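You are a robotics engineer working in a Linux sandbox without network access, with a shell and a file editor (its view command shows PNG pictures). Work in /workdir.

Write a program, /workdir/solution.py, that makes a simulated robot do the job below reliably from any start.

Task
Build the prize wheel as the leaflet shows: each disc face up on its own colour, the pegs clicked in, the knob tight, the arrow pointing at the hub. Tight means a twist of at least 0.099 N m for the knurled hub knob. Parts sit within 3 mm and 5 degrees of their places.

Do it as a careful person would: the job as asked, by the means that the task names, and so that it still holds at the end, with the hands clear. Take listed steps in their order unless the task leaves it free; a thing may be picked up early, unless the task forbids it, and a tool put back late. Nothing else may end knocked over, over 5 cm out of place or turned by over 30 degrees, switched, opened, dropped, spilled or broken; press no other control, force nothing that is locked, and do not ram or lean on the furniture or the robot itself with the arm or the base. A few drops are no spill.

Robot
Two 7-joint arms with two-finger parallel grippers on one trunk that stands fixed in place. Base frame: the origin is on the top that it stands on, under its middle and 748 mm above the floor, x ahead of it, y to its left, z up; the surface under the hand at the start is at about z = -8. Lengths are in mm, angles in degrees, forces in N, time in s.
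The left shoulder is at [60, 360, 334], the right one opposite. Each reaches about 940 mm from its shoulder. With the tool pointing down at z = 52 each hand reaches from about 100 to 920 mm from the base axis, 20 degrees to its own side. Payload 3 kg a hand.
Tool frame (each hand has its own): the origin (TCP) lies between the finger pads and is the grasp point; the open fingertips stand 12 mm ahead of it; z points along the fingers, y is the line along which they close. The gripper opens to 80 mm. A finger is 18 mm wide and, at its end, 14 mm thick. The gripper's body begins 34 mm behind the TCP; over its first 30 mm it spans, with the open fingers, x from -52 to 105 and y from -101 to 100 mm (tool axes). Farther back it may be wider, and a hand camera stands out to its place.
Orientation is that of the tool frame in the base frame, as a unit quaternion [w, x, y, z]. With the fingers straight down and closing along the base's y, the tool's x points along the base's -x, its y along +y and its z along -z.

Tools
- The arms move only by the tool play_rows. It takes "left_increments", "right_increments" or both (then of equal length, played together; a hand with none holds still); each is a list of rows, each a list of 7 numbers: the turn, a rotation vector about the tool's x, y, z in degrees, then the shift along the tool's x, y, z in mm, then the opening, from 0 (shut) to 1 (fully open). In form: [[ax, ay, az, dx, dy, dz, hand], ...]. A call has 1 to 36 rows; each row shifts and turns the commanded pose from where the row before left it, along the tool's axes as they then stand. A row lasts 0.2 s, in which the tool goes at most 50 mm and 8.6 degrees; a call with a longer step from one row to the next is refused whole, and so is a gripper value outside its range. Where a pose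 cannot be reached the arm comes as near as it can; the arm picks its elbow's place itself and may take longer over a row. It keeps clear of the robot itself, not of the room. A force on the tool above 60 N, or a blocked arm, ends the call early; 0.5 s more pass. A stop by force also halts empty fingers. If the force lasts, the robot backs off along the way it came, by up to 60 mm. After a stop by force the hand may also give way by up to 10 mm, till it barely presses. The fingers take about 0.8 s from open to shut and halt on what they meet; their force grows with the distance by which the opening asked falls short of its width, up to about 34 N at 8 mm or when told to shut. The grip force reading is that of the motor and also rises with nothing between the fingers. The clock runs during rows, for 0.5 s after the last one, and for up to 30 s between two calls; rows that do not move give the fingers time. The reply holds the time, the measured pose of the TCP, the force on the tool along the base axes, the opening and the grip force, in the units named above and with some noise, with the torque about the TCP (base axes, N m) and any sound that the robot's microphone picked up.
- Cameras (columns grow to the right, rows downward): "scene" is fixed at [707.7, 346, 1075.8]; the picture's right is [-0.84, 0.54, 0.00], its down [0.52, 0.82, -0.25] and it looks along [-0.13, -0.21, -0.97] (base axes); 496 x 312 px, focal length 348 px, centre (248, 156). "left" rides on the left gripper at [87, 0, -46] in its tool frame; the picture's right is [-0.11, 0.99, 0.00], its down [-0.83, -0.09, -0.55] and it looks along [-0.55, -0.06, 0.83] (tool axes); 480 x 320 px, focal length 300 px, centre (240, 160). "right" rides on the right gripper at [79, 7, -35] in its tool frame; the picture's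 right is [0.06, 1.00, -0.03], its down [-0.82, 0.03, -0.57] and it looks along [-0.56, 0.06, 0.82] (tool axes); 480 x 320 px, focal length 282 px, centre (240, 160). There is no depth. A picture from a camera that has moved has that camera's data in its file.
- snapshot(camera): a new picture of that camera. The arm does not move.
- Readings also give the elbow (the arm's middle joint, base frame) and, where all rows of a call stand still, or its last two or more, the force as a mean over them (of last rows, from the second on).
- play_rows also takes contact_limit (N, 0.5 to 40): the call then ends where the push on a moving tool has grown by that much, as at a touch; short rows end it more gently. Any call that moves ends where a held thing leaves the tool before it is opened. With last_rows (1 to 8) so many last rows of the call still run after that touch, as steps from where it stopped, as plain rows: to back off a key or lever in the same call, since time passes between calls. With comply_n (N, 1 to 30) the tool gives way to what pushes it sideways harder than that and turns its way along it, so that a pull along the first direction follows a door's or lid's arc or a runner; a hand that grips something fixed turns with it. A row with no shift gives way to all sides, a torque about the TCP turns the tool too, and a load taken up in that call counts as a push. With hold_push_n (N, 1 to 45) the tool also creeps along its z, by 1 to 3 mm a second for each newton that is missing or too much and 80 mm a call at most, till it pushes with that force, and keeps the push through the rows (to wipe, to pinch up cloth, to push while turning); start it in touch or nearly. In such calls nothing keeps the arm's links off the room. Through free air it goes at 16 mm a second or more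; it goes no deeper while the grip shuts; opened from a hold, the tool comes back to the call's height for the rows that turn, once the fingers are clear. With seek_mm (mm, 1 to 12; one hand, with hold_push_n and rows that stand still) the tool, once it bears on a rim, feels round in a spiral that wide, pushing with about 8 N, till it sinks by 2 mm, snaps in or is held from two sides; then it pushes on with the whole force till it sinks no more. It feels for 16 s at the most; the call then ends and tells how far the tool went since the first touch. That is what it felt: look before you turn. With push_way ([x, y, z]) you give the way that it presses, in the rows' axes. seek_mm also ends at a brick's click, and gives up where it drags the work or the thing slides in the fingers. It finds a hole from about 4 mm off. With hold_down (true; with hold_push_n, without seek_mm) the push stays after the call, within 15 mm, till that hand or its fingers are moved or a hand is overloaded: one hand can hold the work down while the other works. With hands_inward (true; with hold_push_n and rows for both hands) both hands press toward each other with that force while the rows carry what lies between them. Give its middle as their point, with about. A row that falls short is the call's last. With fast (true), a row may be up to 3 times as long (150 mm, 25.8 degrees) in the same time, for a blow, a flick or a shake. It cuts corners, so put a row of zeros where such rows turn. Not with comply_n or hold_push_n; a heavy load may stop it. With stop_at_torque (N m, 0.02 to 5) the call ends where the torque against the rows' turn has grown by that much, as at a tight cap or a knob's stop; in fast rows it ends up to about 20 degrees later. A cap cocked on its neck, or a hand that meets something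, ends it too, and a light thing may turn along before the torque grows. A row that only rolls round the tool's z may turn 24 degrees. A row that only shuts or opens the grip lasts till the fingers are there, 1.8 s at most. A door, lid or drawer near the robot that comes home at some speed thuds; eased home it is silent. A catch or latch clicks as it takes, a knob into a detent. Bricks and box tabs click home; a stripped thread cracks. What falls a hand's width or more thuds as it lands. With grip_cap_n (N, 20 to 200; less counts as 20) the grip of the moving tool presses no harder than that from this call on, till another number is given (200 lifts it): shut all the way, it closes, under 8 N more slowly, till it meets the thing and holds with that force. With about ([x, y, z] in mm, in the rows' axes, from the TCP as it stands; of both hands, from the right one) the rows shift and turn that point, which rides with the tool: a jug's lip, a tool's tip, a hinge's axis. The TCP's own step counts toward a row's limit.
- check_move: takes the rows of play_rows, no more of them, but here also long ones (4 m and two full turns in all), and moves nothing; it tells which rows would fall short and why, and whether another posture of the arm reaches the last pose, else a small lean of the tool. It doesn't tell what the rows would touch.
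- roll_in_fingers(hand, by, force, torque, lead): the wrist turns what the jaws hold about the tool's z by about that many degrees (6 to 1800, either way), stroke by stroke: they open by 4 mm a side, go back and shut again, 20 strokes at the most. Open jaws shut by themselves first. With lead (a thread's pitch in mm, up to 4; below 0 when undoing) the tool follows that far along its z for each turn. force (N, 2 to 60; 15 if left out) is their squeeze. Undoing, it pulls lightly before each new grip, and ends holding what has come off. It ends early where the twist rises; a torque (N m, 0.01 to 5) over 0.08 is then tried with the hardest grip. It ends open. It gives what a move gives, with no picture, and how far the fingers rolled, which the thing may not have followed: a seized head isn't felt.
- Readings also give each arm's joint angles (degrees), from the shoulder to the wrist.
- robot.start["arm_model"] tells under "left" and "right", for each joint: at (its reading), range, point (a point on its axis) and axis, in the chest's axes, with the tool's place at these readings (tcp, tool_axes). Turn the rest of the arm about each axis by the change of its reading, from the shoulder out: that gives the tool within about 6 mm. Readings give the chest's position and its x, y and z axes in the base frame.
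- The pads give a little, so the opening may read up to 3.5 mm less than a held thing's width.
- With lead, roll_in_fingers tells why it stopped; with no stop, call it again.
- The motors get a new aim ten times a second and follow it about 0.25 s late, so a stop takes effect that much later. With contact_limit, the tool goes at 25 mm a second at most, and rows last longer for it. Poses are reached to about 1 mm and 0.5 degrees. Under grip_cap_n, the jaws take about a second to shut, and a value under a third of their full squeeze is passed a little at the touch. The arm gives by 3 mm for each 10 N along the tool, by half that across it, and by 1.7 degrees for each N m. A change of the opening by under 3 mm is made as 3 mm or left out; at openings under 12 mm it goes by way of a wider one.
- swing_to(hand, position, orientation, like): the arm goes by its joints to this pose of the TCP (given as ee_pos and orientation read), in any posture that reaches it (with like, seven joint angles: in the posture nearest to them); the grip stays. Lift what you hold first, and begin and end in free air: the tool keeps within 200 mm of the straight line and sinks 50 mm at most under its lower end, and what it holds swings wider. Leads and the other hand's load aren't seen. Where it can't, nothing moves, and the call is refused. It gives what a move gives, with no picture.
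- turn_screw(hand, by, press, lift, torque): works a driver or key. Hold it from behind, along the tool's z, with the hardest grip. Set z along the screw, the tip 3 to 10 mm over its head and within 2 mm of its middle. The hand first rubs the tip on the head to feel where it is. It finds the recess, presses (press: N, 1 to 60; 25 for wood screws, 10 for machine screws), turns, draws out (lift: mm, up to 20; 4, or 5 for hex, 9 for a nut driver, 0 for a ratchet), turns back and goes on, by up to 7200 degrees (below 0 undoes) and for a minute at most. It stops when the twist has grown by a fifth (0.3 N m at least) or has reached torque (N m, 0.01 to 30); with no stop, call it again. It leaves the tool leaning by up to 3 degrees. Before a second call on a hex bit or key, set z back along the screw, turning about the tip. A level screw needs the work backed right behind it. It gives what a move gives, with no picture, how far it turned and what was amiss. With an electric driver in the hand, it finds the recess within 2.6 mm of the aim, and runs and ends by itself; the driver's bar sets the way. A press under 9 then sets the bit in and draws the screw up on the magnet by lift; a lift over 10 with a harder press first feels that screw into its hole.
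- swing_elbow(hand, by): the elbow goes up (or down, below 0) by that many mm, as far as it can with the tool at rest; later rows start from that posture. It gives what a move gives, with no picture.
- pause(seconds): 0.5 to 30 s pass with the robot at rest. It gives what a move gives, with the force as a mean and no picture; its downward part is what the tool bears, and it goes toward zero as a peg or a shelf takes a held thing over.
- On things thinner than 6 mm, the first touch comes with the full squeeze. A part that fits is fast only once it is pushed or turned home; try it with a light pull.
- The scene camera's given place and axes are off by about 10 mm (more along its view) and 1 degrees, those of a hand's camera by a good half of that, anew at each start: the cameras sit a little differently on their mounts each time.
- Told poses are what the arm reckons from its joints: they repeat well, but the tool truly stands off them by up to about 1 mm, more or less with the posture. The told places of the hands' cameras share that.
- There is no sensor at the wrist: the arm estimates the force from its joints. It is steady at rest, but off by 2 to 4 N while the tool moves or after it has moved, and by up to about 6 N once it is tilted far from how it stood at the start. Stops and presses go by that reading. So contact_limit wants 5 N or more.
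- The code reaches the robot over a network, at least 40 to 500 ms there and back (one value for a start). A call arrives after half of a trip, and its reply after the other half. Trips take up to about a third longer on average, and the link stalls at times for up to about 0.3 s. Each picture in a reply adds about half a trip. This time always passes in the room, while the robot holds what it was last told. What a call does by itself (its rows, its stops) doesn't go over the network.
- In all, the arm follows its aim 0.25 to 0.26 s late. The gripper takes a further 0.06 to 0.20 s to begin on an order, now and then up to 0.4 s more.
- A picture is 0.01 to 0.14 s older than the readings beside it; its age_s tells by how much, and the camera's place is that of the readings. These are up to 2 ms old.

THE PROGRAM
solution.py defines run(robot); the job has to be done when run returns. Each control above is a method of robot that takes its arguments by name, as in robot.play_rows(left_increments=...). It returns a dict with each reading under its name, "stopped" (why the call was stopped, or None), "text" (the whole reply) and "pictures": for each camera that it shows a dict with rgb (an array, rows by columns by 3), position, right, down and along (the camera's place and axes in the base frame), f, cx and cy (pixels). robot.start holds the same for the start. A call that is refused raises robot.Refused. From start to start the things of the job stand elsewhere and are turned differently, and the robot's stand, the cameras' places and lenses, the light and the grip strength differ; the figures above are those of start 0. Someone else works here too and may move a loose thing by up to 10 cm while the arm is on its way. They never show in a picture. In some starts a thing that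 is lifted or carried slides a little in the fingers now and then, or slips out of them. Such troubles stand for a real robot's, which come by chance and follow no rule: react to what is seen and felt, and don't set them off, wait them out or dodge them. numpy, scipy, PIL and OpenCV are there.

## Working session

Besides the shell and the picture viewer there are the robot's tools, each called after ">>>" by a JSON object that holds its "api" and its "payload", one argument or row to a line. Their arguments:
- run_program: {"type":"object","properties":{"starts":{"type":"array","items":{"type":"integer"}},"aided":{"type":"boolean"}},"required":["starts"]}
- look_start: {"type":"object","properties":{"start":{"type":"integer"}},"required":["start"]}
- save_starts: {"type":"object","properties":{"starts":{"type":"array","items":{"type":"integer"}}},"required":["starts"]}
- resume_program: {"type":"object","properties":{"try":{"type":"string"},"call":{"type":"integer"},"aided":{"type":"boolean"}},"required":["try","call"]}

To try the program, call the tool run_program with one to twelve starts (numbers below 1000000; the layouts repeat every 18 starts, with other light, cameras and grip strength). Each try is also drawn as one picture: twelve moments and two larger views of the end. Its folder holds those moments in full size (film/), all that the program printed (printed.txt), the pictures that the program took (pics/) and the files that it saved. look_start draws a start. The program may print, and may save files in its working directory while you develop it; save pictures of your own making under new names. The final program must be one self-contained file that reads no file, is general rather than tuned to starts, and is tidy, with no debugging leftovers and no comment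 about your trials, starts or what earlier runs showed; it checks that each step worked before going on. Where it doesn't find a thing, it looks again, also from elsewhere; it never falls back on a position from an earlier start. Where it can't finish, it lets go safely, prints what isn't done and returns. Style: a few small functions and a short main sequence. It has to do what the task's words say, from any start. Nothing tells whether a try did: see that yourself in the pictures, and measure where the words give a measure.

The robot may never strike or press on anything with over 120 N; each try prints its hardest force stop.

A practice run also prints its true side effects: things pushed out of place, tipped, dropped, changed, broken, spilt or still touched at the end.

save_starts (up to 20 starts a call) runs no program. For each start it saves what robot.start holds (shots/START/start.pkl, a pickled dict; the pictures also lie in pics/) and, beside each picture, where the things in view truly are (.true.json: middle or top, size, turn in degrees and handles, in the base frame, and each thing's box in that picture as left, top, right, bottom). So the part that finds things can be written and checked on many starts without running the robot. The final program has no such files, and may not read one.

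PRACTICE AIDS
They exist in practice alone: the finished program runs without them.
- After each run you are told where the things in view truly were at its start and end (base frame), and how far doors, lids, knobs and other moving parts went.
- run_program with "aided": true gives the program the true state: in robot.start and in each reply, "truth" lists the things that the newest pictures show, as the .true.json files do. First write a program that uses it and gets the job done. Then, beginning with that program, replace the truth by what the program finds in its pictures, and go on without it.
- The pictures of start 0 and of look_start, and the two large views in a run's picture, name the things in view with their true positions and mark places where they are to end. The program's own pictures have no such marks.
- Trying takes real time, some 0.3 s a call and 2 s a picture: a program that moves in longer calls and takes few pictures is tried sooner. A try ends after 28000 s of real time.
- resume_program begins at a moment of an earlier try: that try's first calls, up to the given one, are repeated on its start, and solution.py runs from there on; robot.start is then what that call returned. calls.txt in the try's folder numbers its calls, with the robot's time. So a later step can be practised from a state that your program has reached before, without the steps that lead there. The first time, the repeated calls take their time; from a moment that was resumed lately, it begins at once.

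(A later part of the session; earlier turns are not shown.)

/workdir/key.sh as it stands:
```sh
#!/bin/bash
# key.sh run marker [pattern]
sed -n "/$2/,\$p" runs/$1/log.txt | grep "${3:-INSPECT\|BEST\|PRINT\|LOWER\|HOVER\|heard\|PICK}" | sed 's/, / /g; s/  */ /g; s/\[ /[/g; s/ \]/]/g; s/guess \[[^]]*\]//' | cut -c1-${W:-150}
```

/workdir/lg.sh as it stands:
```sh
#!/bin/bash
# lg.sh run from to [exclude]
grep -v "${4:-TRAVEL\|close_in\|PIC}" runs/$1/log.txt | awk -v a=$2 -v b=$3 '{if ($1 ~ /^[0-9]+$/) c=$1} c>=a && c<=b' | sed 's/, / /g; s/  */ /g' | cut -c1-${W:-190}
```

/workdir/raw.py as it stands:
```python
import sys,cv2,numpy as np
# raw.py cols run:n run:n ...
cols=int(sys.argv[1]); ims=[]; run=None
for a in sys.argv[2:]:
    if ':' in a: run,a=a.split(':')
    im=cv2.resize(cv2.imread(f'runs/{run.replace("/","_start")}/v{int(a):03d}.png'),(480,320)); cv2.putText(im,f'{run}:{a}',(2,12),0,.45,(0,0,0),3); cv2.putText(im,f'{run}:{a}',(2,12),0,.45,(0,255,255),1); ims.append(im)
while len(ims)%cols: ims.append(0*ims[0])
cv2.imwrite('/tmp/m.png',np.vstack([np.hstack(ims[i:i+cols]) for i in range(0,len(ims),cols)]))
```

```bash
cd /workdir && W=200 ./lg.sh 032_start37 137 256 "TRAVEL\|close_in\|fly" | grep -v "^ *0\.[0-9]* hue" | head -90
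```

```text
 137 254.4 DROP knob 178.23622619454608 [614.1 -93.9 110.2]
 138 255.9 r hover.open 1 [614.1 -93.9 110.1] F [0.7 1.0 0.4] w 39.2 q [ 4 113 -3 38 -58] {'heard': 'thud'}
 139 257.1 r hover.open 1 [614.1 -93.9 110.1] F [0.9 1.0 0.4] w 0.0 q [ 4 113 -3 38 -58] 
 139 257.1 PRINT Mishap: the knob was dropped on purpose
 140 258.1 r recover.move 2 [613.6 -94.1 140.7] F [0.7 0.9 -0.7] w 0.0 q [ 4 113 -3 41 -58] 
 140 258.1 ===== knob_is_tight
 142 261.7 PIC 50 right knob_is_tight.view_wheel.look
 144 264.9 PIC 51 right knob_is_tight.view_wheel.look
 144 264.9 VIEW_WHEEL wheel [484.7 28.7 32.5] tilt 0 ERR [ 0.7 -0.3 -0.5] true tilt 0 six-co yaw 100.1 sup 0.61
 146 268.5 PIC 52 right screw_knob.take.find.scan.look
 148 270.6 PIC 53 right screw_knob.take.find.scan.look
 150 272.7 PIC 54 right screw_knob.take.find.scan.look
 150 272.7 SCAN 
 152 279.9 PIC 55 right screw_knob.take.find.look_round.look
 154 282.8 PIC 56 right screw_knob.take.find.look_round.look
 154 282.8 INSPECT guess [635.7 -43.5 8.9] 0.38 -> knob [631. -57.2 7.8] tilt 83 c 0.46
 154 282.8 BEST_GRIP [636.3 -41.5 12.2] x [-0.3 -0.7 0.6] open 37 crowd 8.7 z [-0.2 -0.6 -0.8]
 156 286.1 PIC 57 right screw_knob.take.pick
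 160 292.5 r grasp.feel_to 13 [636.4 -41.9 18.1] F [0.8 -0.8 -1.0] w 37.1 q [ 1 59 -22 87 -29] {'stopped': 'TOUCH'}
 160 292.5 PRINT Mishap: the fingers met something beside the knob
 161 293.5 r recover.move 2 [641.4 -24.8 41.0] F [0.5 -0.1 -2.1] w 37.1 q [ 1 52 -21 92 -30] 
 161 293.5 ===== knob_is_tight
 163 297.2 PIC 58 right knob_is_tight.view_wheel.look
 165 300.2 PIC 59 right knob_is_tight.view_wheel.look
 165 300.2 VIEW_WHEEL wheel [484.7 28.6 32.5] tilt 0 ERR [ 0.7 -0.4 -0.5] true tilt 0 six-co yaw 100.2 sup 0.61
 167 303.5 PIC 60 right screw_knob.take.find.scan.look
 169 305.7 PIC 61 right screw_knob.take.find.scan.look
 171 307.8 PIC 62 right screw_knob.take.find.scan.look
 171 307.8 SCAN 
 173 314.3 PIC 63 right screw_knob.take.find.look_round.look
 175 318.5 PIC 64 right screw_knob.take.find.look_round.look
 175 318.5 INSPECT guess [631.1 -57.3 8.9] 0.45 -> knob [631.2 -57.2 8. ] tilt 83 c 0.48
 175 318.5 BEST_GRIP [636.5 -41.4 12.2] x [-0.3 -0.7 0.6] open 37 crowd 8.4 z [-0.2 -0.6 -0.8]
 177 321.9 PIC 65 right screw_knob.take.pick
 181 328.2 r grasp.feel_to 13 [636.5 -40.5 18.1] F [1.6 -1.1 0.1] w 37.1 q [ -6 59 -16 86 -32] {'stopped': 'TOUCH'}
 181 328.2 PRINT Mishap: the fingers met something beside the knob
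 182 329.2 r recover.move 2 [641.6 -23.2 40.8] F [1.3 0.2 -2.6] w 37.1 q [ -6 52 -16 91 -32] 
 182 329.2 ===== knob_is_tight
 184 332.2 PIC 66 right knob_is_tight.view_wheel.look
 186 335.2 PIC 67 right knob_is_tight.view_wheel.look
 186 335.2 VIEW_WHEEL wheel [484.5 28.6 32.5] tilt 0 ERR [ 0.5 -0.4 -0.5] true tilt 0 six-co yaw 100.7 sup 0.59
 188 340.9 PIC 68 right screw_knob.take.find.scan.look
 190 345.2 PIC 69 right screw_knob.take.find.scan.look
 192 347.4 PIC 70 right screw_knob.take.find.scan.look
 192 347.4 SCAN 
 194 354.3 PIC 71 right screw_knob.take.find.look_round.look
 196 357.1 PIC 72 right screw_knob.take.find.look_round.look
 196 357.1 INSPECT guess [631.2 -57.5 8.9] 0.46 -> knob [636. -43.4 9.6] tilt 100 c 0.49
 196 357.1 BEST_GRIP [636.7 -41. 12.4] x [-0.2 -0.8 0.6] open 37 crowd 11.0 z [-0.2 -0.5 -0.8]
 198 360.0 PIC 73 right screw_knob.take.pick
 202 366.4 r grasp.feel_to 13 [636.6 -41.0 15.1] F [0.7 1.5 4.2] w 37.1 q [ -6 64 -14 81 -32] 
 203 367.4 r grip.open 1 [636.7 -40.9 15.0] F [1.5 1.1 4.3] w 31.0 q [ -6 64 -14 81 -32] 
 204 368.6 r grasp.move 3 [635.8 -41.4 36.5] F [3.3 -0.7 -2.4] w 31.0 q [ -6 66 -15 82 -31] 
 204 368.6 PICK held [ 9.6 0. 16.2] [164.3 -6.6 -68.3]
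 206 376.4 r lay_down.feel_to 19 [624.8 -141.6 26.2] F [1.0 0.3 0.0] w 31.0 q [ 22 74 5 85 -146] {'stopped': 'TOUCH'}
 207 377.4 r let_go.open 1 [625.0 -141.5 26.6] F [-0.1 0.4 1.8] w 40.0 q [ 22 73 5 85 -146] 
 208 378.4 r let_go.move 2 [623.9 -141.8 56.2] F [0.3 0.0 -1.3] w 40.0 q [ 23 75 5 87 -146] 
 210 383.6 PIC 74 right screw_knob.take.find.look_round.look
 212 386.8 PIC 75 right screw_knob.take.find.look_round.look
 212 386.8 INSPECT guess [ 620.5 -140. 8. ] 1.00 -> knob [ 626.6 -142.5 -6.4] tilt 24 c 0.45
 212 386.8 BEST_GRIP [ 622.4 -146.4 6.9] x [0.6 0.6 0.4] open 45 crowd 7.5 z [ 0.3 0.3 -0.9]
 214 391.2 PIC 76 right screw_knob.take.pick
 218 397.0 r grasp.feel_to 8 [622.0 -147.0 9.0] F [1.5 0.0 3.1] w 45.7 q [ -2 115 81 8 83] {'stopped': 'TOUCH'}
 219 398.5 r grip.open 1 [621.8 -146.9 8.9] F [1.5 0.1 2.5] w 31.3 q [ -2 115 81 8 83] 
 220 399.6 r grasp.move 3 [615.3 -154.1 30.4] F [1.1 1.2 1.1] w 31.3 q [ -3 119 79 8 85] 
 220 399.6 PICK held [-0.4 0. 16.5] [-166.3 -68.8 0. ]
 222 403.4 PIC 77 right screw_knob.hover.hover
 222 403.4 HOVER goal [484.1 28.9 77.8] x [-1. 0.1 -0. ] crowd 0.2 held [-0.4 0. 16.5] knob [483.6 28.6 86.9] tilt 0
 226 408.2 r lower.feel_to 8 [483.9 29.1 85.8] F [0.7 0.7 0.1] w 31.3 q [ -9 121 7 32 42] {'stopped': 'TOUCH'}
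 226 408.2 LOWER 8.0 off [-0.2 0.2]
 227 475.9 r screw_knob 0 [485.1 26.9 85.0] F [1.0 1.1 0.8] w 49.0 q [-31 121 29 35 118] {'fingers ': '990.0' 'strokes': '7'}
 228 542.7 r screw_knob 0 [486.3 25.4 84.3] F [0.9 1.2 1.9] w 47.9 q [-30 121 30 35 119] {'fingers ': '900.0' 'strokes': '6'}
 229 610.1 r screw_knob 0 [486.0 25.2 85.1] F [1.1 1.3 1.8] w 47.9 q [-32 121 32 35 118] {'fingers ': '900.0' 'strokes': '6'}
 230 676.3 r screw_knob 0 [487.3 23.9 84.3] F [1.2 0.3 1.8] w 47.9 q [-33 121 33 35 118] {'fingers ': '900.0' 'strokes': '6'}
 231 742.6 r screw_knob 0 [488.2 22.5 83.9] F [0.9 0.2 1.5] w 47.9 q [-33 121 34 34 119] {'fingers ': '900.0' 'strokes': '6'}
 232 743.6 r let_go.open 1 [488.2 22.5 83.9] F [0.9 0.2 1.5] w 56.9 q [-33 121 34 34 119] 
 233 744.6 r let_go.move 2 [487.6 22.5 113.6] F [0.3 1.8 0.5] w 56.9 q [-40 121 34 38 119] 
 233 744.6 PRINT Mishap: the knob does not get tight
 234 745.6 r recover.move 2 [488.0 21.5 143.8] F [0.9 -0.6 0.4] w 56.9 q [-47 122 34 42 119] 
 234 745.6 ===== knob_is_tight
 235 746.9 r unwind.move 1 [488.1 21.5 193.6] F [2.4 0.4 1.0] w 56.9 q [-60 121 34 49 119] 
 236 755.0 r travel.unwind 0 [488.0 21.7 193.1] F [2.4 1.1 1.6] w 56.9 q [ 66 120 -37 51 -193] 
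 238 757.7 PIC 78 right knob_is_tight.view_wheel.look
 239 759.1 r unwind.move 1 [426.6 92.8 205.0] F [1.0 2.0 1.1] w 56.9 q [ 47 125 -69 49 -100] 
 240 761.2 r travel.unwind 0 [426.6 92.8 204.9] F [1.2 1.6 0.4] w 56.9 q [ 3 126 -58 39 -106] 
 242 766.3 PIC 79 right knob_is_tight.view_wheel.look
 242 766.3 VIEW_WHEEL wheel [487.2 23.1 32.5] tilt 0 ERR [ 0.2 0.1 -0.5] true tilt 0 six-co yaw 99.7 sup 0.61
 247 774.7 r lower.feel_to 7 [487.1 23.0 81.3] F [1.6 -0.5 1.8] w 45.0 q [ -6 122 5 31 -1] 
 247 774.7 LOWER -6.5 off [-0.1 -0.1]
 248 843.0 r screw_knob 0 [487.7 22.5 82.6] F [-0.2 1.3 1.8] w 49.0 q [-23 121 21 32 118] {'fingers ': '1030.0' 'strokes': '7'}
```

```bash
cd /workdir && ./py raw.py 3 032/37:55 56 73 74 75 76 77 78 79
```

```text
(no output)
```

View /tmp/m.png

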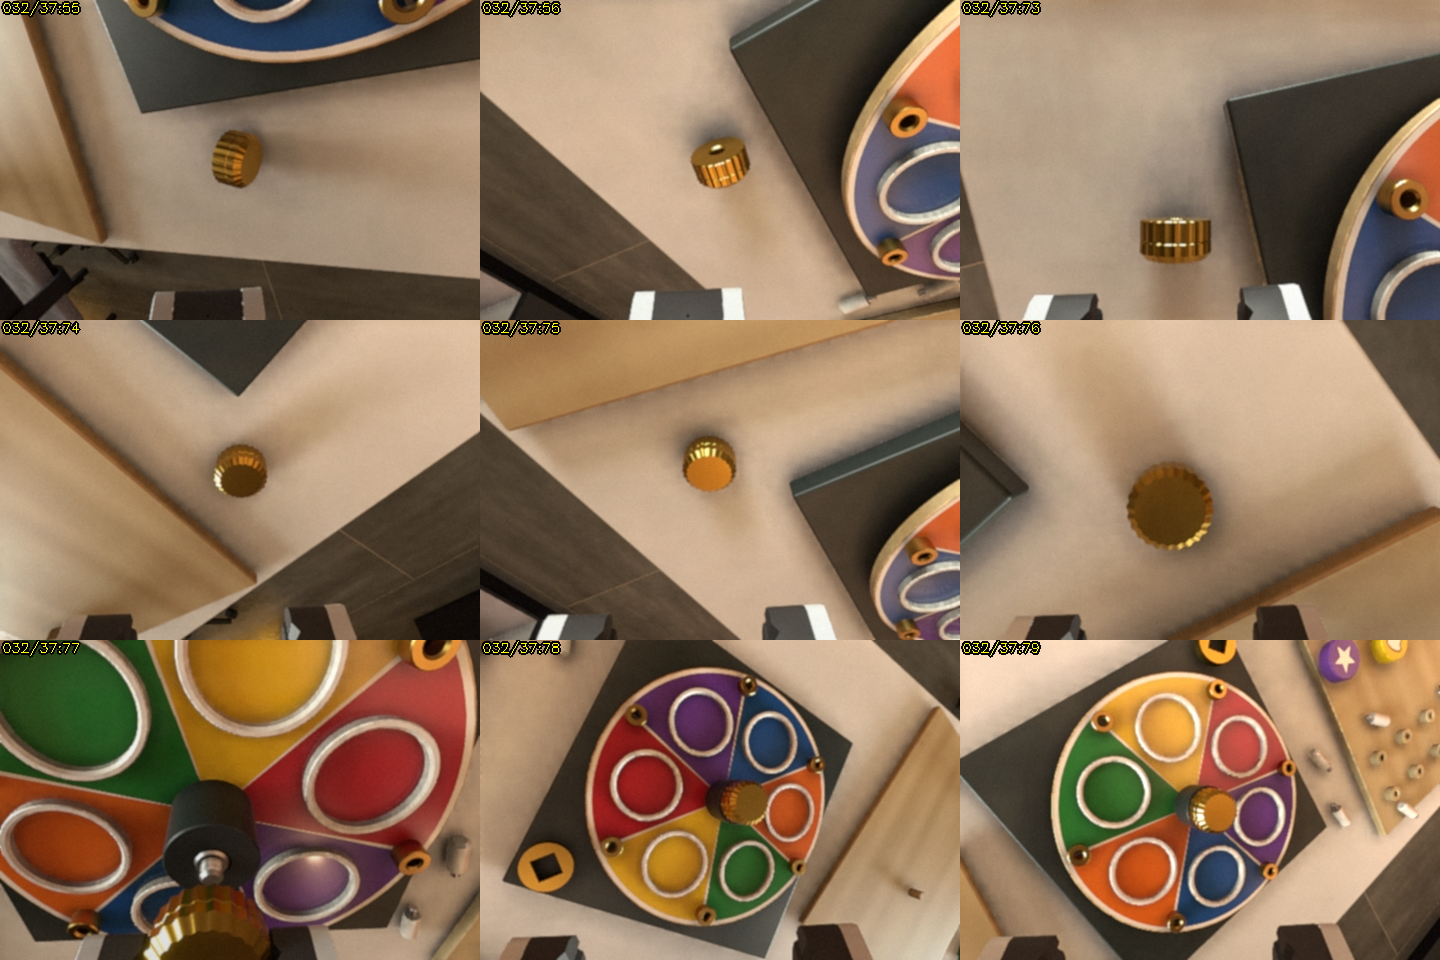

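```bash
cd /workdir && W=200 ./lg.sh 032_start37 248 256 "TRAVEL\|close_in\|fly" | head; ls runs/032_start37 | grep -v "^v[0-9]\|^s[0-9]"; for s in 43 48 38; do echo == $s; W=170 ./key.sh 032_start$s "DROP knob" "DROP\|INSPECT\|BEST\|PRINT\|PICK\|LOWER\|screw_knob 0" | sed '/DROP disc/,$d' | grep -v "disc" | head -32; done
```

```text
 248 843.0 r screw_knob 0 [487.7 22.5 82.6] F [-0.2 1.3 1.8] w 49.0 q [-23 121 21 32 118] {'fingers ': '1030.0' 'strokes': '7'}
 249 910.1 r screw_knob 0 [489.0 22.2 82.5] F [1.3 -1.0 -0.7] w 47.9 q [-23 121 22 32 118] {'fingers ': '900.0' 'strokes': '6'}
 250 977.4 r screw_knob 0 [489.1 21.5 82.1] F [0.9 0.7 1.5] w 48.2 q [-25 121 24 32 119] {'fingers ': '900.0' 'strokes': '6'}
 251 1043.8 r screw_knob 0 [488.8 19.8 81.9] F [0.3 0.5 1.2] w 48.2 q [-25 122 24 32 118] {'fingers ': '900.0' 'strokes': '6'}
 252 1110.2 r screw_knob 0 [489.3 20.2 82.5] F [-0.2 -0.4 1.4] w 47.9 q [-28 121 27 33 119] {'fingers ': '900.0' 'strokes': '6'}
 253 1111.2 r let_go.open 1 [489.2 20.2 82.5] F [-0.2 -0.4 1.3] w 56.9 q [-28 121 27 33 119] 
 254 1112.1 r let_go.move 2 [488.2 20.3 113.0] F [-1.7 0.2 2.0] w 56.9 q [-34 122 27 37 119] 
 254 1112.1 PRINT Mishap: the knob does not get tight
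 255 1113.1 r recover.move 2 [488.5 19.8 141.8] F [-0.8 0.4 0.5] w 56.9 q [-40 122 27 40 119] 
 255 1113.1 PRINT Not done: knob disc peg disc post arrow
calls.txt
film
film.png
log.txt
pics
printed.txt
solution.py
== 43
 116 233.5 DROP knob 32.24333831984901 [491.3 -1. 115.9]
 118 236.0 PRINT Mishap: the knob was dropped on purpose
 135 265.0 INSPECT  0.39 -> knob [492. -1. 40.1] tilt 17 c 0.41
 135 265.0 BEST_GRIP [488.7 -3.6 53.7] x [-0.2 -0.9 -0.2] open 37 crowd 9.4 z [0.2 0.2 -1.]
 141 273.8 PRINT Mishap: the fingers met something beside the knob
 157 309.7 INSPECT  0.32 -> None 
 162 320.6 INSPECT  0.38 -> knob [491.8 0.9 40.5] tilt 25 c 0.39
 162 320.6 BEST_GRIP [489.8 -4.9 53.4] x [0.2 0.9 0.4] open 45 crowd 9.8 z [0.1 0.4 -0.9]
 170 333.3 PICK held [0.3 0. 14.4] [-142.8 -109.4 0.]
 176 343.0 LOWER 5.1 off [0.3 -0.]
 177 411.0 r screw_knob 0 [476.2 28.3 84.9] F [-2.8 0.1 1.5] w 48.3 q [-22 122 21 32 118] {'fingers ': '1130.0' 'strokes': '7'}
 178 475.6 r screw_knob 0 [475.9 28.6 85.2] F [-2.8 1.6 1.3] w 47.1 q [-22 122 22 32 119] {'fingers ': '900.0' 'strokes': '6'}
 179 540.8 r screw_knob 0 [476.4 27.6 85.6] F [-2.5 1.6 0.9] w 47.1 q [-22 123 22 31 119] {'fingers ': '900.0' 'strokes': '6'}
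 180 605.6 r screw_knob 0 [477.0 27.1 85.8] F [-2.8 1.7 0.4] w 47.1 q [-21 123 21 32 120] {'fingers ': '900.0' 'strokes': '6'}
 181 669.8 r screw_knob 0 [477.0 26.2 85.9] F [-1.0 0.6 0.3] w 47.1 q [-24 123 24 32 119] {'fingers ': '900.0' 'strokes': '6'}
 183 672.0 PRINT Mishap: the knob does not get tight
 197 696.4 LOWER -6.8 off [-0.1 0.3]
 198 763.8 r screw_knob 0 [477.1 27.6 86.2] F [-3.1 2.4 1.2] w 47.1 q [-31 122 29 34 119] {'fingers ': '1000.0' 'strokes': '7'}
 199 828.8 r screw_knob 0 [475.9 26.4 87.2] F [-1.2 0.9 2.2] w 46.9 q [-32 122 29 34 119] {'fingers ': '900.0' 'strokes': '6'}
 200 894.6 r screw_knob 0 [475.8 26.0 87.9] F [-0.9 0.8 1.4] w 46.9 q [-34 122 30 35 119] {'fingers ': '900.0' 'strokes': '6'}
 201 959.7 r screw_knob 0 [475.7 25.4 89.0] F [-0.9 0.1 0.3] w 46.9 q [-35 122 32 35 118] {'fingers ': '900.0' 'strokes': '6'}
 202 1024.8 r screw_knob 0 [475.7 25.1 89.4] F [-1.6 1.3 0.4] w 46.9 q [-36 122 33 35 119] {'fingers ': '900.0' 'strokes': '6'}
 204 1026.9 PRINT Mishap: the knob does not get tight
 216 1054.8 LOWER -6.0 off [0.1 -0.]
 217 1122.7 r screw_knob 0 [476.3 25.0 86.7] F [-2.9 1.4 0.6] w 47.1 q [-30 122 27 34 118] {'fingers ': '1090.0' 'strokes': '7'}
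 218 1188.3 r screw_knob 0 [475.7 24.3 87.8] F [-3.2 2.0 0.7] w 47.1 q [-30 123 28 34 118] {'fingers ': '900.0' 'strokes': '6'}
 219 1253.6 r screw_knob 0 [475.1 24.1 88.8] F [-1.4 0.4 2.0] w 47.1 q [-30 123 27 32 119] {'fingers ': '900.0' 'strokes': '6'}
 220 1319.4 r screw_knob 0 [474.6 23.9 88.4] F [-0.9 1.6 0.5] w 47.1 q [-31 124 29 32 119] {'fingers ': '900.0' 'strokes': '6'}
 221 1384.8 r screw_knob 0 [475.1 22.9 88.3] F [-1.3 -0.5 1.3] w 47.1 q [-31 124 29 32 119] {'fingers ': '900.0' 'strokes': '6'}
 223 1387.0 PRINT Mishap: the knob does not get tight
 237 1416.4 LOWER -6.0 off [0.3 -0.2]
 238 1484.8 r screw_knob 0 [475.7 22.8 86.2] F [-3.2 -0.8 0.3] w 47.1 q [-25 123 21 32 118] {'fingers ': '1190.0' 'strokes': '7'}
== 48
 129 253.4 DROP knob 204.12736055852807 [510.2 -132.2 108.5]
 131 255.8 PRINT Mishap: the knob was dropped on purpose
 146 280.3 INSPECT  0.37 -> knob [469. -143.8 10.5] tilt 98 c 0.46
 146 280.3 BEST_GRIP [480.3 -131.5 10.5] x [-0.4 -0.4 0.8] open 44 crowd 13.0 z [-0.5 -0.6 -0.6]
 152 289.7 PRINT Mishap: the fingers met something beside the knob
 167 320.1 INSPECT  0.34 -> knob [468.5 -145. 10.7] tilt 90 c 0.43
 167 320.1 BEST_GRIP [479. -132.1 13.] x [-0.4 -0.5 0.7] open 44 crowd 12.5 z [-0.4 -0.5 -0.7]
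 173 330.0 PRINT Mishap: the fingers met something beside the knob
 188 357.1 INSPECT  0.39 -> knob [467.4 -144.5 10.7] tilt 90 c 0.40
 188 357.1 BEST_GRIP [478.3 -132. 13.] x [-0.5 -0.5 0.7] open 44 crowd 12.5 z [-0.5 -0.5 -0.7]
 194 367.2 PRINT Mishap: the fingers met something beside the knob
 209 402.3 INSPECT  0.36 -> knob [468.4 -144.2 10.5] tilt 97 c 0.46
 209 402.3 BEST_GRIP [479.2 -131.4 10.7] x [-0.4 -0.5 0.8] open 44 crowd 13.0 z [-0.5 -0.6 -0.6]
 215 411.9 PRINT Mishap: the fingers met something beside the knob
 230 444.4 INSPECT  0.39 -> None 
 234 452.3 INSPECT  0.34 -> knob [478.5 -137. 1.5] tilt 36 c 0.40
 234 452.3 PRINT Mishap: a place is out of reach
 236 457.5 PRINT end 457.5 calls 236 pics 89
== 38
 115 220.2 DROP knob 110.85265811736643 [586.9 -96.3 110.2]
 117 222.4 PRINT Mishap: the knob was dropped on purpose
 134 249.3 INSPECT  0.37 -> knob [635.6 -116.9 4.8] tilt 26 c 0.40
 134 249.3 BEST_GRIP [631.5 -121.8 17.6] x [-0.9 -0.2 -0.4] open 45 crowd 8.4 z [0.3 0.3 -0.9]
 142 260.9 PICK held [4.5 0. 21.6] [24. -177.7 0.2]
 148 268.3 LOWER 17.2 off [4.3 2.9]
 149 288.9 r screw_knob 0 [543.2 4.7 96.3] F [-0.4 0.1 -1.8] w 0.0 q [8 116 -8 34 -45] {'stopped': 'the grip shut on nothing' 'fingers ': '100.0' 'strokes': '2'}
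 151 290.9 PRINT Mishap: the knob does not get tight
 167 320.7 INSPECT  0.48 -> knob [529.9 62. 32.3] tilt 0 ERR [-0.1 -0. 0.7] true tilt 2 knurle c 0.42
 167 320.7 BEST_GRIP [529.9 62. 46.6] x [-0.9 -0.5 -0.] open 45 crowd 6.7 z [0. 0. -1.]
 175 331.3 PICK held [0.6 0. 16.8] [46.9 -173.7 0.4]
 181 338.5 LOWER 6.7 off [-0.3 0.6]
 182 406.9 l screw_knob 0 [531.6 6.0 80.2] F [-0.4 -0.5 1.7] w 47.9 q [50 115 -50 46 -192] {'fingers ': '1120.0' 'strokes': '7'}
 183 469.2 l screw_knob 0 [530.5 7.3 78.1] F [-0.7 0.6 0.5] w 47.9 q [24 117 -22 36 -51] {'stopped': 'the twist at the wrist rose to the torque asked for' 'fingers ': '59
 199 497.9 BEST_GRIP [541.2 416.7 22.8] x [-0.5 0.9 -0.] open 57 crowd 0.1 z [0. -0. -1.]
 207 509.1 PICK held [-0. 0. 17.3] [90. 155.8 -0.2]
 213 517.5 LOWER 1.5 off [0.1 0.1]
 227 537.1 LOWER -0.2 off [-0.3 -0.5]
 237 552.5 BEST_GRIP [355.1 428.7 12.2] x [-1. -0. 0.2] open 57 crowd 0.2 z [-0.2 -0. -1.]
 245 563.5 PICK held [-3.9 0. 18.7] [0.2 168.1 -0.1]
 251 572.2 LOWER -0.6 off [0.6 -0.4]
 261 586.6 BEST_GRIP [350.8 353.5 13.7] x [-0.9 -0. 0.4] open 57 crowd 0.3 z [-0.4 -0. -0.9]
 269 597.7 PICK held [-8.1 0. 18.7] [0.3 156.1 0.5]
 275 607.6 LOWER 2.6 off [-0.1 -0.4]
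 289 628.4 LOWER -0.3 off [1.3 -0.8]
 299 643.0 BEST_GRIP [413.6 192. 22.8] x [-0.9 0.5 -0.] open 57 crowd 0.2 z [0. -0. -1.]
 307 654.0 PICK held [-0.3 0. 17.3] [-46.3 -173.7 -0.]
```

```bash
cd /workdir; grep "PIC" runs/032_start43/log.txt | awk '$1>=130 && $1<=195' | cut -c1-70 | tr '\n' ';' | sed 's/  */ /g'; echo; grep "PIC" runs/032_start48/log.txt | awk '$1>=140 && $1<=152' | cut -c1-70| tr '\n' ';' | sed 's/  */ /g'; echo;  grep "PIC" runs/032_start38/log.txt | awk '$1>=130 && $1<=146' | cut -c1-70| tr '\n' ';' | sed 's/  */ /g'
```

```text
 131 252.9 PIC 46 right screw_knob.take.find.scan.look; 133 261.3 PIC 47 right screw_knob.take.find.look_round.look; 135 265.0 PIC 48 right screw_knob.take.find.look_round.look; 137 268.1 PIC 49 right screw_knob.take.pick; 144 279.3 PIC 50 right knob_is_tight.view_wheel.look; 146 282.6 PIC 51 right knob_is_tight.view_wheel.look; 148 287.1 PIC 52 right screw_knob.take.find.scan.look; 150 291.1 PIC 53 right screw_knob.take.find.scan.look; 152 295.0 PIC 54 right screw_knob.take.find.scan.look; 155 306.0 PIC 55 left screw_knob.take.find.look_round.look; 157 309.7 PIC 56 left screw_knob.take.find.look_round.look; 160 317.3 PIC 57 right screw_knob.take.find.look_round.look; 162 320.6 PIC 58 right screw_knob.take.find.look_round.look; 164 324.8 PIC 59 right screw_knob.take.pick; 170 333.3 PICK held [ 0.3 0. 14.4] [-142.8 -109.4 0. ]; 172 337.6 PIC 60 right screw_knob.hover.hover; 188 678.9 PIC 61 right knob_is_tight.view_wheel.look; 192 687.4 PIC 62 right knob_is_tight.view_wheel.look;
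 140 268.2 PIC 52 right screw_knob.take.find.scan.look; 142 270.5 PIC 53 right screw_knob.take.find.scan.look; 144 277.0 PIC 54 right screw_knob.take.find.look_round.look; 146 280.3 PIC 55 right screw_knob.take.find.look_round.look; 148 283.9 PIC 56 right screw_knob.take.pick;
 130 239.8 PIC 46 right screw_knob.take.find.scan.look; 132 246.1 PIC 47 right screw_knob.take.find.look_round.look; 134 249.3 PIC 48 right screw_knob.take.find.look_round.look; 136 253.1 PIC 49 right screw_knob.take.pick; 142 260.9 PICK held [ 4.5 0. 21.6] [ 24. -177.7 0.2]; 144 263.7 PIC 50 right screw_knob.hover.hover;
```

```bash
cd /workdir && ./py raw.py 4 032/43:47 48 57 58 59 60 61 62 032/48:54 55 56 032/38:47 48 49 50
```

```text
(no output)
```

View /tmp/m.png

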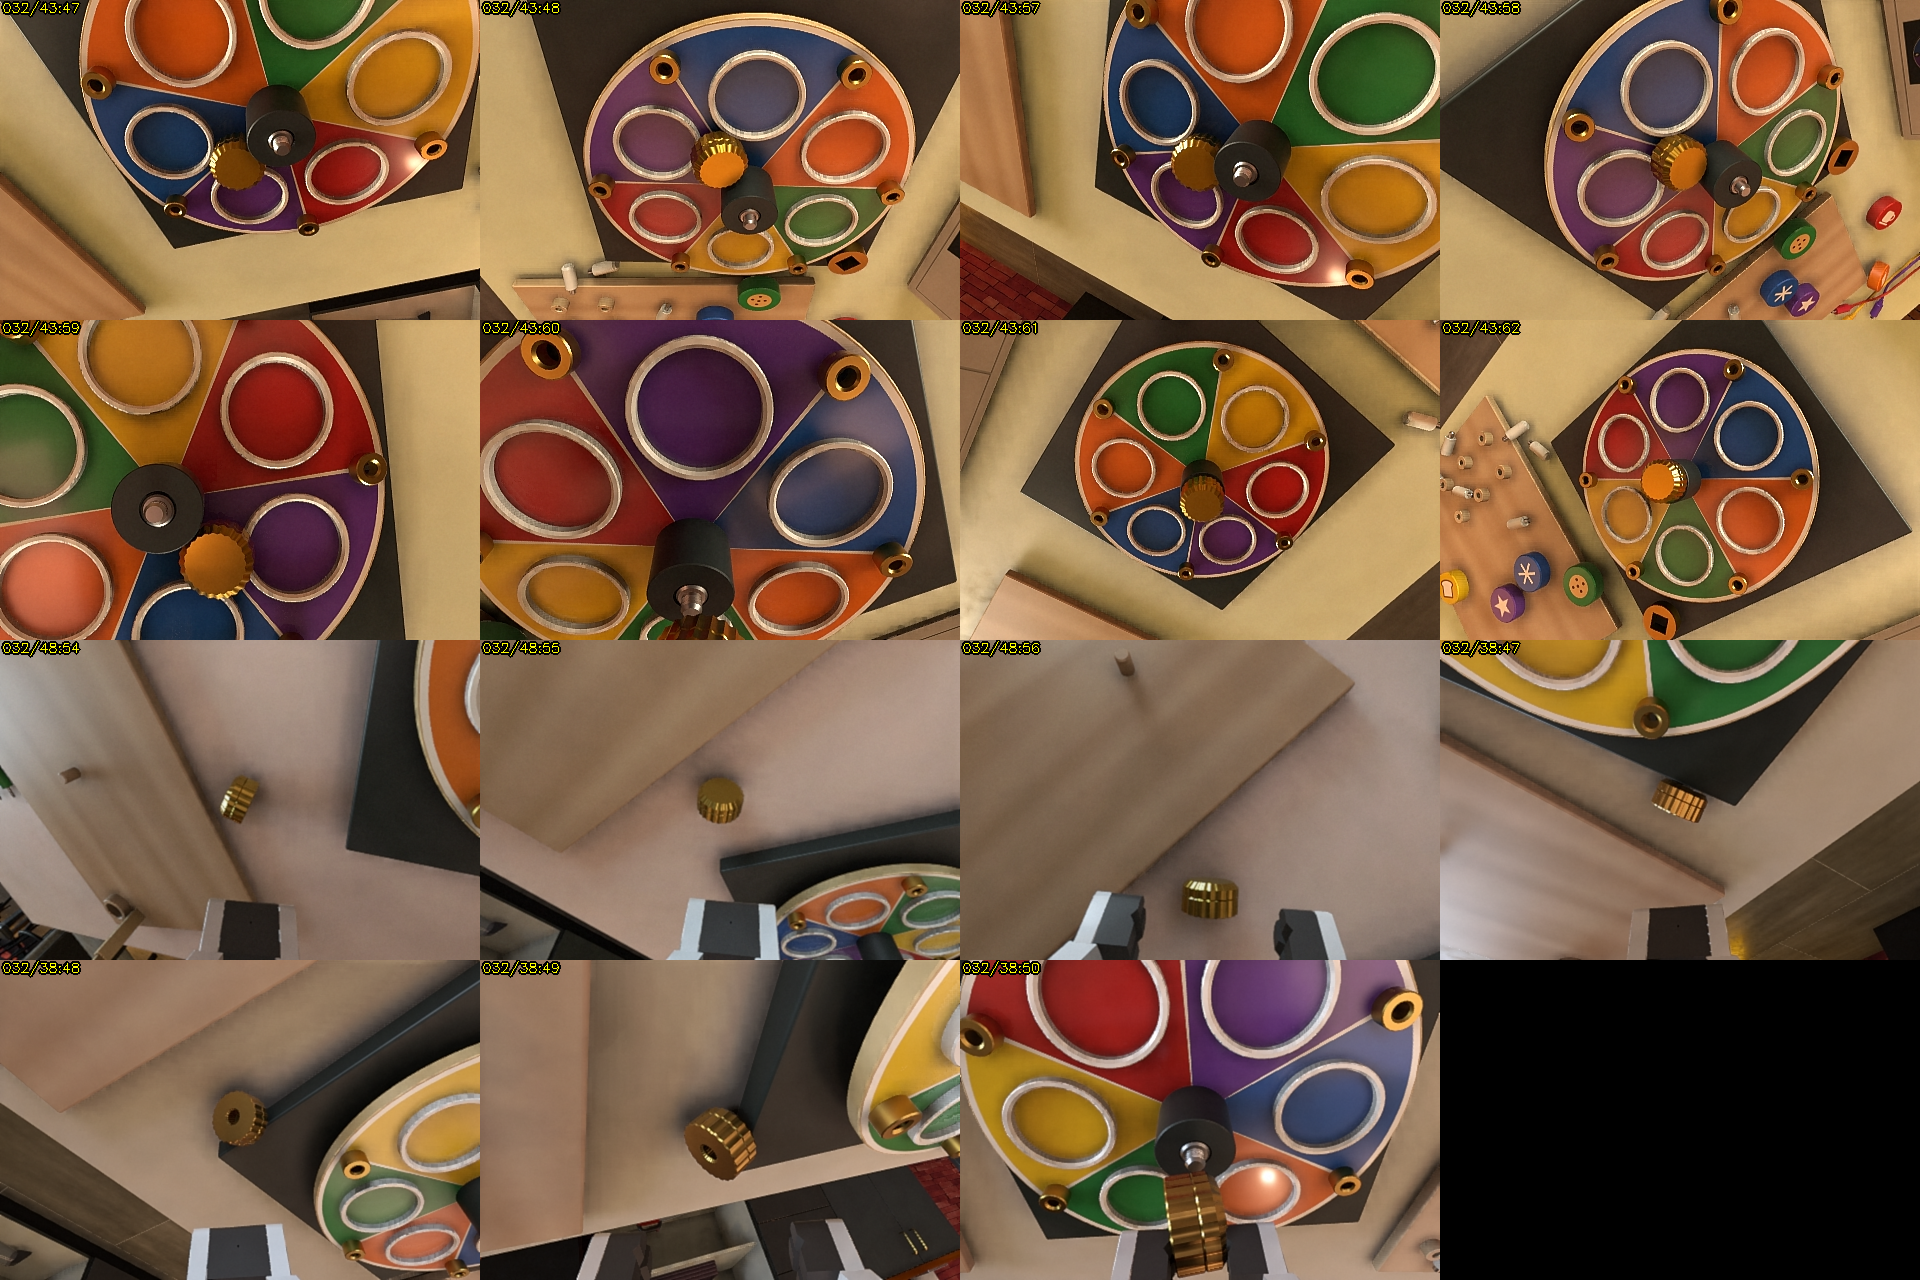

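```bash
cd /workdir; W=175 ./key.sh 032_start40 "DROP peg" "DROP\|INSPECT\|BEST\|PRINT\|PICK\|LOWER\|heard\|TAKE_STOCK" | head -90
```

```text
 632 1250.9 DROP peg 93.88877153266827 [550.9 131.3 127.]
 634 1253.3 PRINT Mishap: the peg was dropped on purpose
 639 1259.9 TAKE_STOCK {'disc': [3 4 5 1 2 0] 'peg': [2 3 1]}
 650 1287.6 INSPECT  0.31 -> peg [676.8 365.1 12.9] tilt 90 ERR [-0.2 -0.9 -0.1] true tilt 90 rim pe c 0.29
 650 1287.6 BEST_GRIP [680.7 379.2 20.7] x [-0.3 -1. -0.] open 17 crowd 0.3 z [0. 0. -1.]
 658 1298.6 PICK held [15.1 0. 7.9] [0. -90.2 -0.2]
 666 1315.6 INSPECT  1.00 -> peg [624.9 420. 12.9] tilt 90 ERR [-0.1 -0. -0.1] true tilt 90 rim pe c 0.33
 666 1315.6 BEST_GRIP [618.2 420. 20.7] x [-1. 0. -0.] open 22 crowd 0.3 z [0. -0. -1.]
 674 1327.0 PICK held [-6.4 0. 6.9] [0.4 -89.8 0.2]
 695 1365.3 LOWER 7.0 off [0.1 0.3]
 700 1369.8 r click.move 1 [592.5 46.3 68.4] F [-1.1 1.2 14.9] w 10.9 q [15 98 -15 41 -138] {'heard': 'snap'}
 708 1382.0 TAKE_STOCK {'disc': [3 4 5 1 2 0] 'peg': [2 3 1 4]}
 712 1389.8 INSPECT  0.28 -> peg [714.5 37. 0.2] tilt 90 ERR [-0.5 1. -0.8] true tilt 90 rim pe c 0.30
 712 1389.8 BEST_GRIP [719.8 39. 8.] x [0.9 0.4 -0.] open 17 crowd 0.5 z [-0. -0. -1.]
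 720 1402.7 PICK held [-6.1 0. 8.] [126.7 0.1 127.6]
 728 1421.5 INSPECT  1.00 -> peg [634.8 -79.3 0.2] tilt 90 ERR [-1.2 0.7 -0.8] true tilt 90 rim pe c 0.31
 728 1421.5 BEST_GRIP [649. -83. 8.] x [1. -0.3 -0.] open 17 crowd 0.4 z [-0. 0. -1.]
 736 1433.6 PICK held [-14.9 0. 8.4] [-127.3 -0.3 -127.2]
 744 1452.6 INSPECT  1.00 -> peg [626. -76.3 0.2] tilt 90 ERR [-1. 0.7 -0.8] true tilt 90 rim pe c 0.33
 744 1452.6 BEST_GRIP [640.1 -80.4 8.] x [1. -0.3 -0.] open 17 crowd 0.6 z [-0. 0. -1.]
 752 1465.0 PICK held [-14.2 0. 8.2] [-127.4 -0. -127.1]
 760 1483.6 INSPECT  1.00 -> peg [625.1 -80.3 0.2] tilt 90 ERR [-0.9 0.7 -0.8] true tilt 90 rim pe c 0.30
 760 1483.6 BEST_GRIP [639.2 -84.3 8.] x [1. -0.3 -0.] open 17 crowd 0.6 z [-0. 0. -1.]
 768 1496.0 PICK held [-15.2 0. 8.3] [126.7 -0.1 127.4]
 776 1515.0 INSPECT  1.00 -> peg [624.9 -78.1 0.2] tilt 90 ERR [-1.1 0.9 -0.8] true tilt 90 rim pe c 0.31
 776 1515.0 BEST_GRIP [639.1 -81.8 8.] x [1. -0.3 -0.] open 17 crowd 0.6 z [-0. 0. -1.]
 784 1527.0 PICK held [-15.4 0. 7.1] [126.7 -0.1 127.4]
 788 1537.2 PRINT Mishap: the peg cannot be taken from above
 793 1545.9 TAKE_STOCK {'disc': [3 4 5 1 2 0] 'peg': [2 3 1 4]}
 803 1573.3 INSPECT  0.36 -> peg [624.7 -77.4 0.2] tilt 90 ERR [-0.3 0.6 -0.8] true tilt 90 rim pe c 0.31
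 803 1573.3 BEST_GRIP [629.9 -83.2 8.] x [0.7 -0.7 -0.] open 33 crowd 0.8 z [-0. 0. -1.]
 811 1585.9 PICK held [-7.5 0. 8.] [110.3 -29.3 110.2]
 819 1603.8 INSPECT  1.00 -> peg [638.2 -71. 0.2] tilt 90 ERR [-0.8 1. -0.8] true tilt 90 rim pe c 0.23
 819 1603.8 BEST_GRIP [638.2 -85.7 8.] x [0. -1. -0.] open 17 crowd 0.8 z [-0. 0. -1.]
 827 1616.0 PICK held [-14.4 0. 8.2] [-127.2 -0.1 -127.2]
 835 1633.3 INSPECT  1.00 -> peg [638.7 -66. 0.2] tilt 90 ERR [-1.3 1. -0.8] true tilt 90 rim pe c 0.27
 835 1633.3 BEST_GRIP [637.9 -62.8 8.] x [0.2 -1. -0.] open 17 crowd 0.8 z [-0. 0. -1.]
 843 1645.2 PICK held [3.8 0. 7.8] [127.6 0. 126.5]
 851 1662.0 INSPECT  1.00 -> peg [640.4 -84.1 0.2] tilt 90 ERR [-0.6 0.9 -0.8] true tilt 90 rim pe c 0.28
 851 1662.0 BEST_GRIP [644. -98.4 8.] x [0.2 -1. -0.] open 17 crowd 0.4 z [-0. 0. -1.]
 859 1673.6 PICK held [-14.9 0. 7.8] [-127.5 -0.3 -126.8]
 867 1690.5 INSPECT  1.00 -> peg [633.5 -86.2 0.2] tilt 90 ERR [-1.5 0.8 -0.8] true tilt 90 rim pe c 0.28
 867 1690.5 BEST_GRIP [637.4 -100.4 8.] x [0.3 -1. -0.] open 17 crowd 0.4 z [-0. 0. -1.]
 875 1702.3 PICK held [-14.3 0. 6.3] [-126.9 -0.2 -127.2]
 879 1712.2 PRINT Mishap: the peg cannot be taken from above
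 884 1720.2 TAKE_STOCK {'disc': [3 4 5 1 2 0] 'peg': [2 3 1 4]}
 897 1754.4 INSPECT  0.23 -> None 
 902 1765.6 INSPECT  0.33 -> peg [634.3 -86.3 0.2] tilt 90 ERR [-1.7 0.7 -0.8] true tilt 90 rim pe c 0.25
 902 1765.6 BEST_GRIP [626.3 -86.5 8.] x [-1. -0.1 -0.] open 41 crowd 0.8 z [0. -0. -1.]
 910 1777.7 PICK held [-8. 0. 7.2] [61.5 -73.4 62.3]
 918 1794.8 INSPECT  1.00 -> peg [650.1 -76.8 0.2] tilt 90 ERR [-0.9 0.2 -0.8] true tilt 90 rim pe c 0.30
 918 1794.8 BEST_GRIP [657.2 -73.1 8.] x [-0.9 -0.4 -0.] open 39 crowd 0.8 z [0. -0. -1.]
 926 1807.0 PICK held [8.3 0. 7.9] [69.7 -69.1 69.1]
 934 1823.8 INSPECT  1.00 -> peg [636.3 -80.3 0.2] tilt 90 ERR [-1.7 0.7 -0.8] true tilt 90 rim pe c 0.24
 934 1823.8 BEST_GRIP [628.2 -80.6 8.] x [-1. -0.1 -0.] open 41 crowd 0.8 z [0. -0. -1.]
 942 1835.6 PICK held [-8.7 0. 8.1] [61.7 -73.7 62.2]
 950 1852.9 INSPECT  1.00 -> peg [651.9 -76.5 0.2] tilt 90 ERR [-0.1 0.5 -0.8] true tilt 90 rim pe c 0.31
 950 1852.9 BEST_GRIP [659. -72.9 8.] x [-0.9 -0.4 -0.] open 39 crowd 0.8 z [0. -0. -1.]
 958 1864.8 PICK held [7.7 0. 7.4] [69.5 -68.9 69.6]
 966 1881.4 INSPECT  1.00 -> peg [631. -82.3 0.2] tilt 90 ERR [-1. 0.7 -0.8] true tilt 90 rim pe c 0.26
 966 1881.4 BEST_GRIP [623. -82.4 8.] x [-1. -0. -0.] open 41 crowd 0.9 z [0. -0. -1.]
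 974 1893.2 PICK held [-7.9 0. 7.7] [61.6 -73.8 61.9]
 978 1902.9 PRINT Mishap: the peg cannot be taken from above
 983 1911.2 TAKE_STOCK {'disc': [3 4 5 1 2 0] 'peg': [2 3 1 4]}
 993 1940.1 INSPECT  0.36 -> peg [650.6 -76.9 0.2] tilt 90 ERR [-0.4 0.1 -0.8] true tilt 90 rim pe c 0.30
 993 1940.1 BEST_GRIP [657.2 -90. 8.] x [-0.4 0.9 -0.] open 17 crowd 0.7 z [0. -0. -1.]
1001 1953.3 PICK held [14.3 0. 8.2] [0.4 -90.4 0.1]
1009 1974.5 INSPECT  1.00 -> peg [632.4 -67.8 0.2] tilt 90 ERR [-0.6 0.2 0.2] true tilt 90 rim pe c 0.30
1009 1974.5 BEST_GRIP [629. -62.1 8.] x [-0.5 0.9 -0.] open 16 crowd 2.5 z [0. -0. -1.]
1017 1987.3 PICK held [-6.7 0. 7.4] [0.1 -89.6 -0.]
1033 2016.3 LOWER 4.4 off [0.9 -0.1]
1037 2019.9 l click.move 1 [442.5 118.4 67.8] F [-1.8 1.4 13.8] w 10.9 q [-5 146 4 18 -26] {'heard': 'snap'}
1047 2034.9 TAKE_STOCK {'disc': [3 4 5 1 2 0] 'peg': [2 3 1 4 0]}
1052 2048.6 INSPECT  0.23 -> None 
1056 2054.9 INSPECT  0.22 -> None 
1061 2065.2 INSPECT  0.18 -> None 
1065 2072.0 INSPECT  0.17 -> None 
1070 2082.9 INSPECT  0.16 -> None 
1074 2091.2 INSPECT  0.16 -> None 
1078 2099.6 INSPECT  0.15 -> None 
1092 2138.3 INSPECT  0.29 -> None 
1096 2145.6 INSPECT  0.19 -> None 
1101 2155.9 INSPECT  0.18 -> None 
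1113 2187.4 INSPECT  0.25 -> peg [320.3 99.9 0.2] tilt 90 ERR [0.3 -0.1 -0.8] true tilt 90 rim pe c 0.29
1113 2187.4 BEST_GRIP [328.5 99.8 8.] x [1. -0. -0.] open 37 crowd 23.3 z [-0. -0. -1.]
1119 2199.2 PRINT Mishap: the fingers met something beside the peg
1124 2208.5 TAKE_STOCK {'disc': [3 4 5 1 2 0] 'peg': [2 3 1 4 0]}
1134 2233.5 INSPECT  0.34 -> peg [320.3 99.8 0.2] tilt 90 ERR [0.3 -0.2 -0.8] true tilt 90 rim pe c 0.31
1134 2233.5 BEST_GRIP [328.6 99.7 8.] x [1. -0. -0.] open 37 crowd 23.0 z [-0. -0. -1.]
1140 2244.6 PRINT Mishap: the fingers met something beside the peg
```

```bash
cd /workdir; grep -n "PRINT" runs/032_start40/log.txt | cut -c1-120; W=175 ./key.sh 032_start40 "2244.6 PRINT" "DROP\|INSPECT\|BEST\|PRINT\|PICK\|LOWER\|heard" | head -60
```

```text
202: 111  243.8 PRINT Mishap: the knob is no longer where it was
246: 137  287.0 PRINT Mishap: the knob was dropped on purpose
473: 282  656.8 PRINT Mishap: the disc was dropped on purpose
858: 550 1091.0 PRINT Mishap: the peg did not click in
988: 634 1253.3 PRINT Mishap: the peg was dropped on purpose
1217: 788 1537.2 PRINT Mishap: the peg cannot be taken from above
1357: 879 1712.2 PRINT Mishap: the peg cannot be taken from above
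1510: 978 1902.9 PRINT Mishap: the peg cannot be taken from above
1743:1119 2199.2 PRINT Mishap: the fingers met something beside the peg
1785:1140 2244.6 PRINT Mishap: the fingers met something beside the peg
1924:1224 2399.3 PRINT Mishap: the post was dropped on purpose
2140:1341 2730.4 PRINT Mishap: the fingers met something beside the arrow
2304:1430 2980.8 PRINT Mishap: the fingers met something beside the post
2307:1431 2981.9 PRINT end 2981.9 calls 1431 pics 373
1140 2244.6 PRINT Mishap: the fingers met something beside the peg
1156 2283.2 INSPECT  0.33 -> peg [319.1 53.5 0.2] tilt 90 ERR [0.1 0.5 -0.8] true tilt 90 rim pe c 0.27
1156 2283.2 BEST_GRIP [328.4 53.1 8.] x [1. -0. -0.] open 17 crowd 23.5 z [-0. 0. -1.]
1164 2297.1 PICK held [-9.1 0. 7.8] [0.2 -90.2 -0.1]
1180 2325.0 LOWER 5.7 off [1.5 -0.1]
1184 2328.7 l click.move 1 [539.3 126.3 65.7] F [0.7 0.0 13.4] w 10.9 q [-2 130 2 24 -92] {'heard': 'snap'}
1213 2379.9 INSPECT  0.22 -> post [634.2 -343.8 6.7] tilt 0 ERR [-0.8 1.2 0.1] true tilt 0 pointe c 0.33
1213 2379.9 BEST_GRIP [634.2 -343.8 60.7] x [-1. 0.1 -0.] open 31 crowd 0.0 z [0. -0. -1.]
1221 2393.6 PICK held [-0.6 0. 53.3] [-0.1 179.9 -0.2]
1222 2396.9 DROP post 171.0757065385215 [484.3 1.2 146.6]
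1224 2399.3 PRINT Mishap: the post was dropped on purpose
1243 2464.7 INSPECT  0.22 -> None 
1247 2471.5 INSPECT  0.16 -> None 
1251 2478.6 INSPECT  0.14 -> None 
1255 2485.8 INSPECT  0.12 -> None 
1259 2494.4 INSPECT  0.10 -> None 
1263 2502.2 INSPECT  0.09 -> None 
1273 2547.5 INSPECT  0.28 -> None 
1277 2555.2 INSPECT  0.15 -> None 
1281 2563.7 INSPECT  0.12 -> None 
1287 2574.8 INSPECT  0.12 -> None 
1291 2582.2 INSPECT  0.11 -> None 
1298 2599.3 INSPECT  0.10 -> None 
1308 2642.6 INSPECT  0.14 -> None 
1312 2650.1 INSPECT  0.14 -> None 
1316 2658.6 INSPECT  0.11 -> None 
1327 2704.6 INSPECT  0.16 -> None 
1331 2712.8 INSPECT  0.15 -> None 
1335 2720.9 INSPECT  0.15 -> post [552.9 497.7 -6.] tilt 78 ERR [143.1 461.1 -50.7] true tilt 78 pointe c 0.15
1335 2720.9 BEST_GRIP [582.3 494.1 8.6] x [-1. 0.1 -0.2] open 27 crowd 16.3 z [0.2 -0. -1.]
1335 2720.9 BEST_GRIP [543.7 498.5 8.5] x [-1. -0. -0.] open 41 crowd 14.2 z [0. 0. -1.]
1341 2730.4 PRINT Mishap: the fingers met something beside the arrow
1364 2789.6 INSPECT  0.19 -> None 
1368 2798.3 INSPECT  0.14 -> None 
1372 2808.2 INSPECT  0.13 -> None 
1376 2817.0 INSPECT  0.11 -> None 
1380 2826.2 INSPECT  0.11 -> None 
1392 2875.8 INSPECT  0.19 -> None 
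1396 2884.8 INSPECT  0.17 -> None 
1400 2894.2 INSPECT  0.17 -> None 
1404 2903.2 INSPECT  0.16 -> None 
1408 2913.0 INSPECT  0.15 -> None 
1412 2921.9 INSPECT  0.13 -> None 
1424 2971.7 INSPECT  0.16 -> post [437.6 123.9 43.1] tilt 90 ERR [11.3 59.6 -9.9] true tilt 78 pointe c 0.14
1424 2971.7 BEST_GRIP [454.9 96.9 50.9] x [-0.5 0.8 -0.] open 27 crowd 16.7 z [0. -0. -1.]
1430 2980.8 PRINT Mishap: the fingers met something beside the post
1431 2981.9 PRINT end 2981.9 calls 1431 pics 373
```

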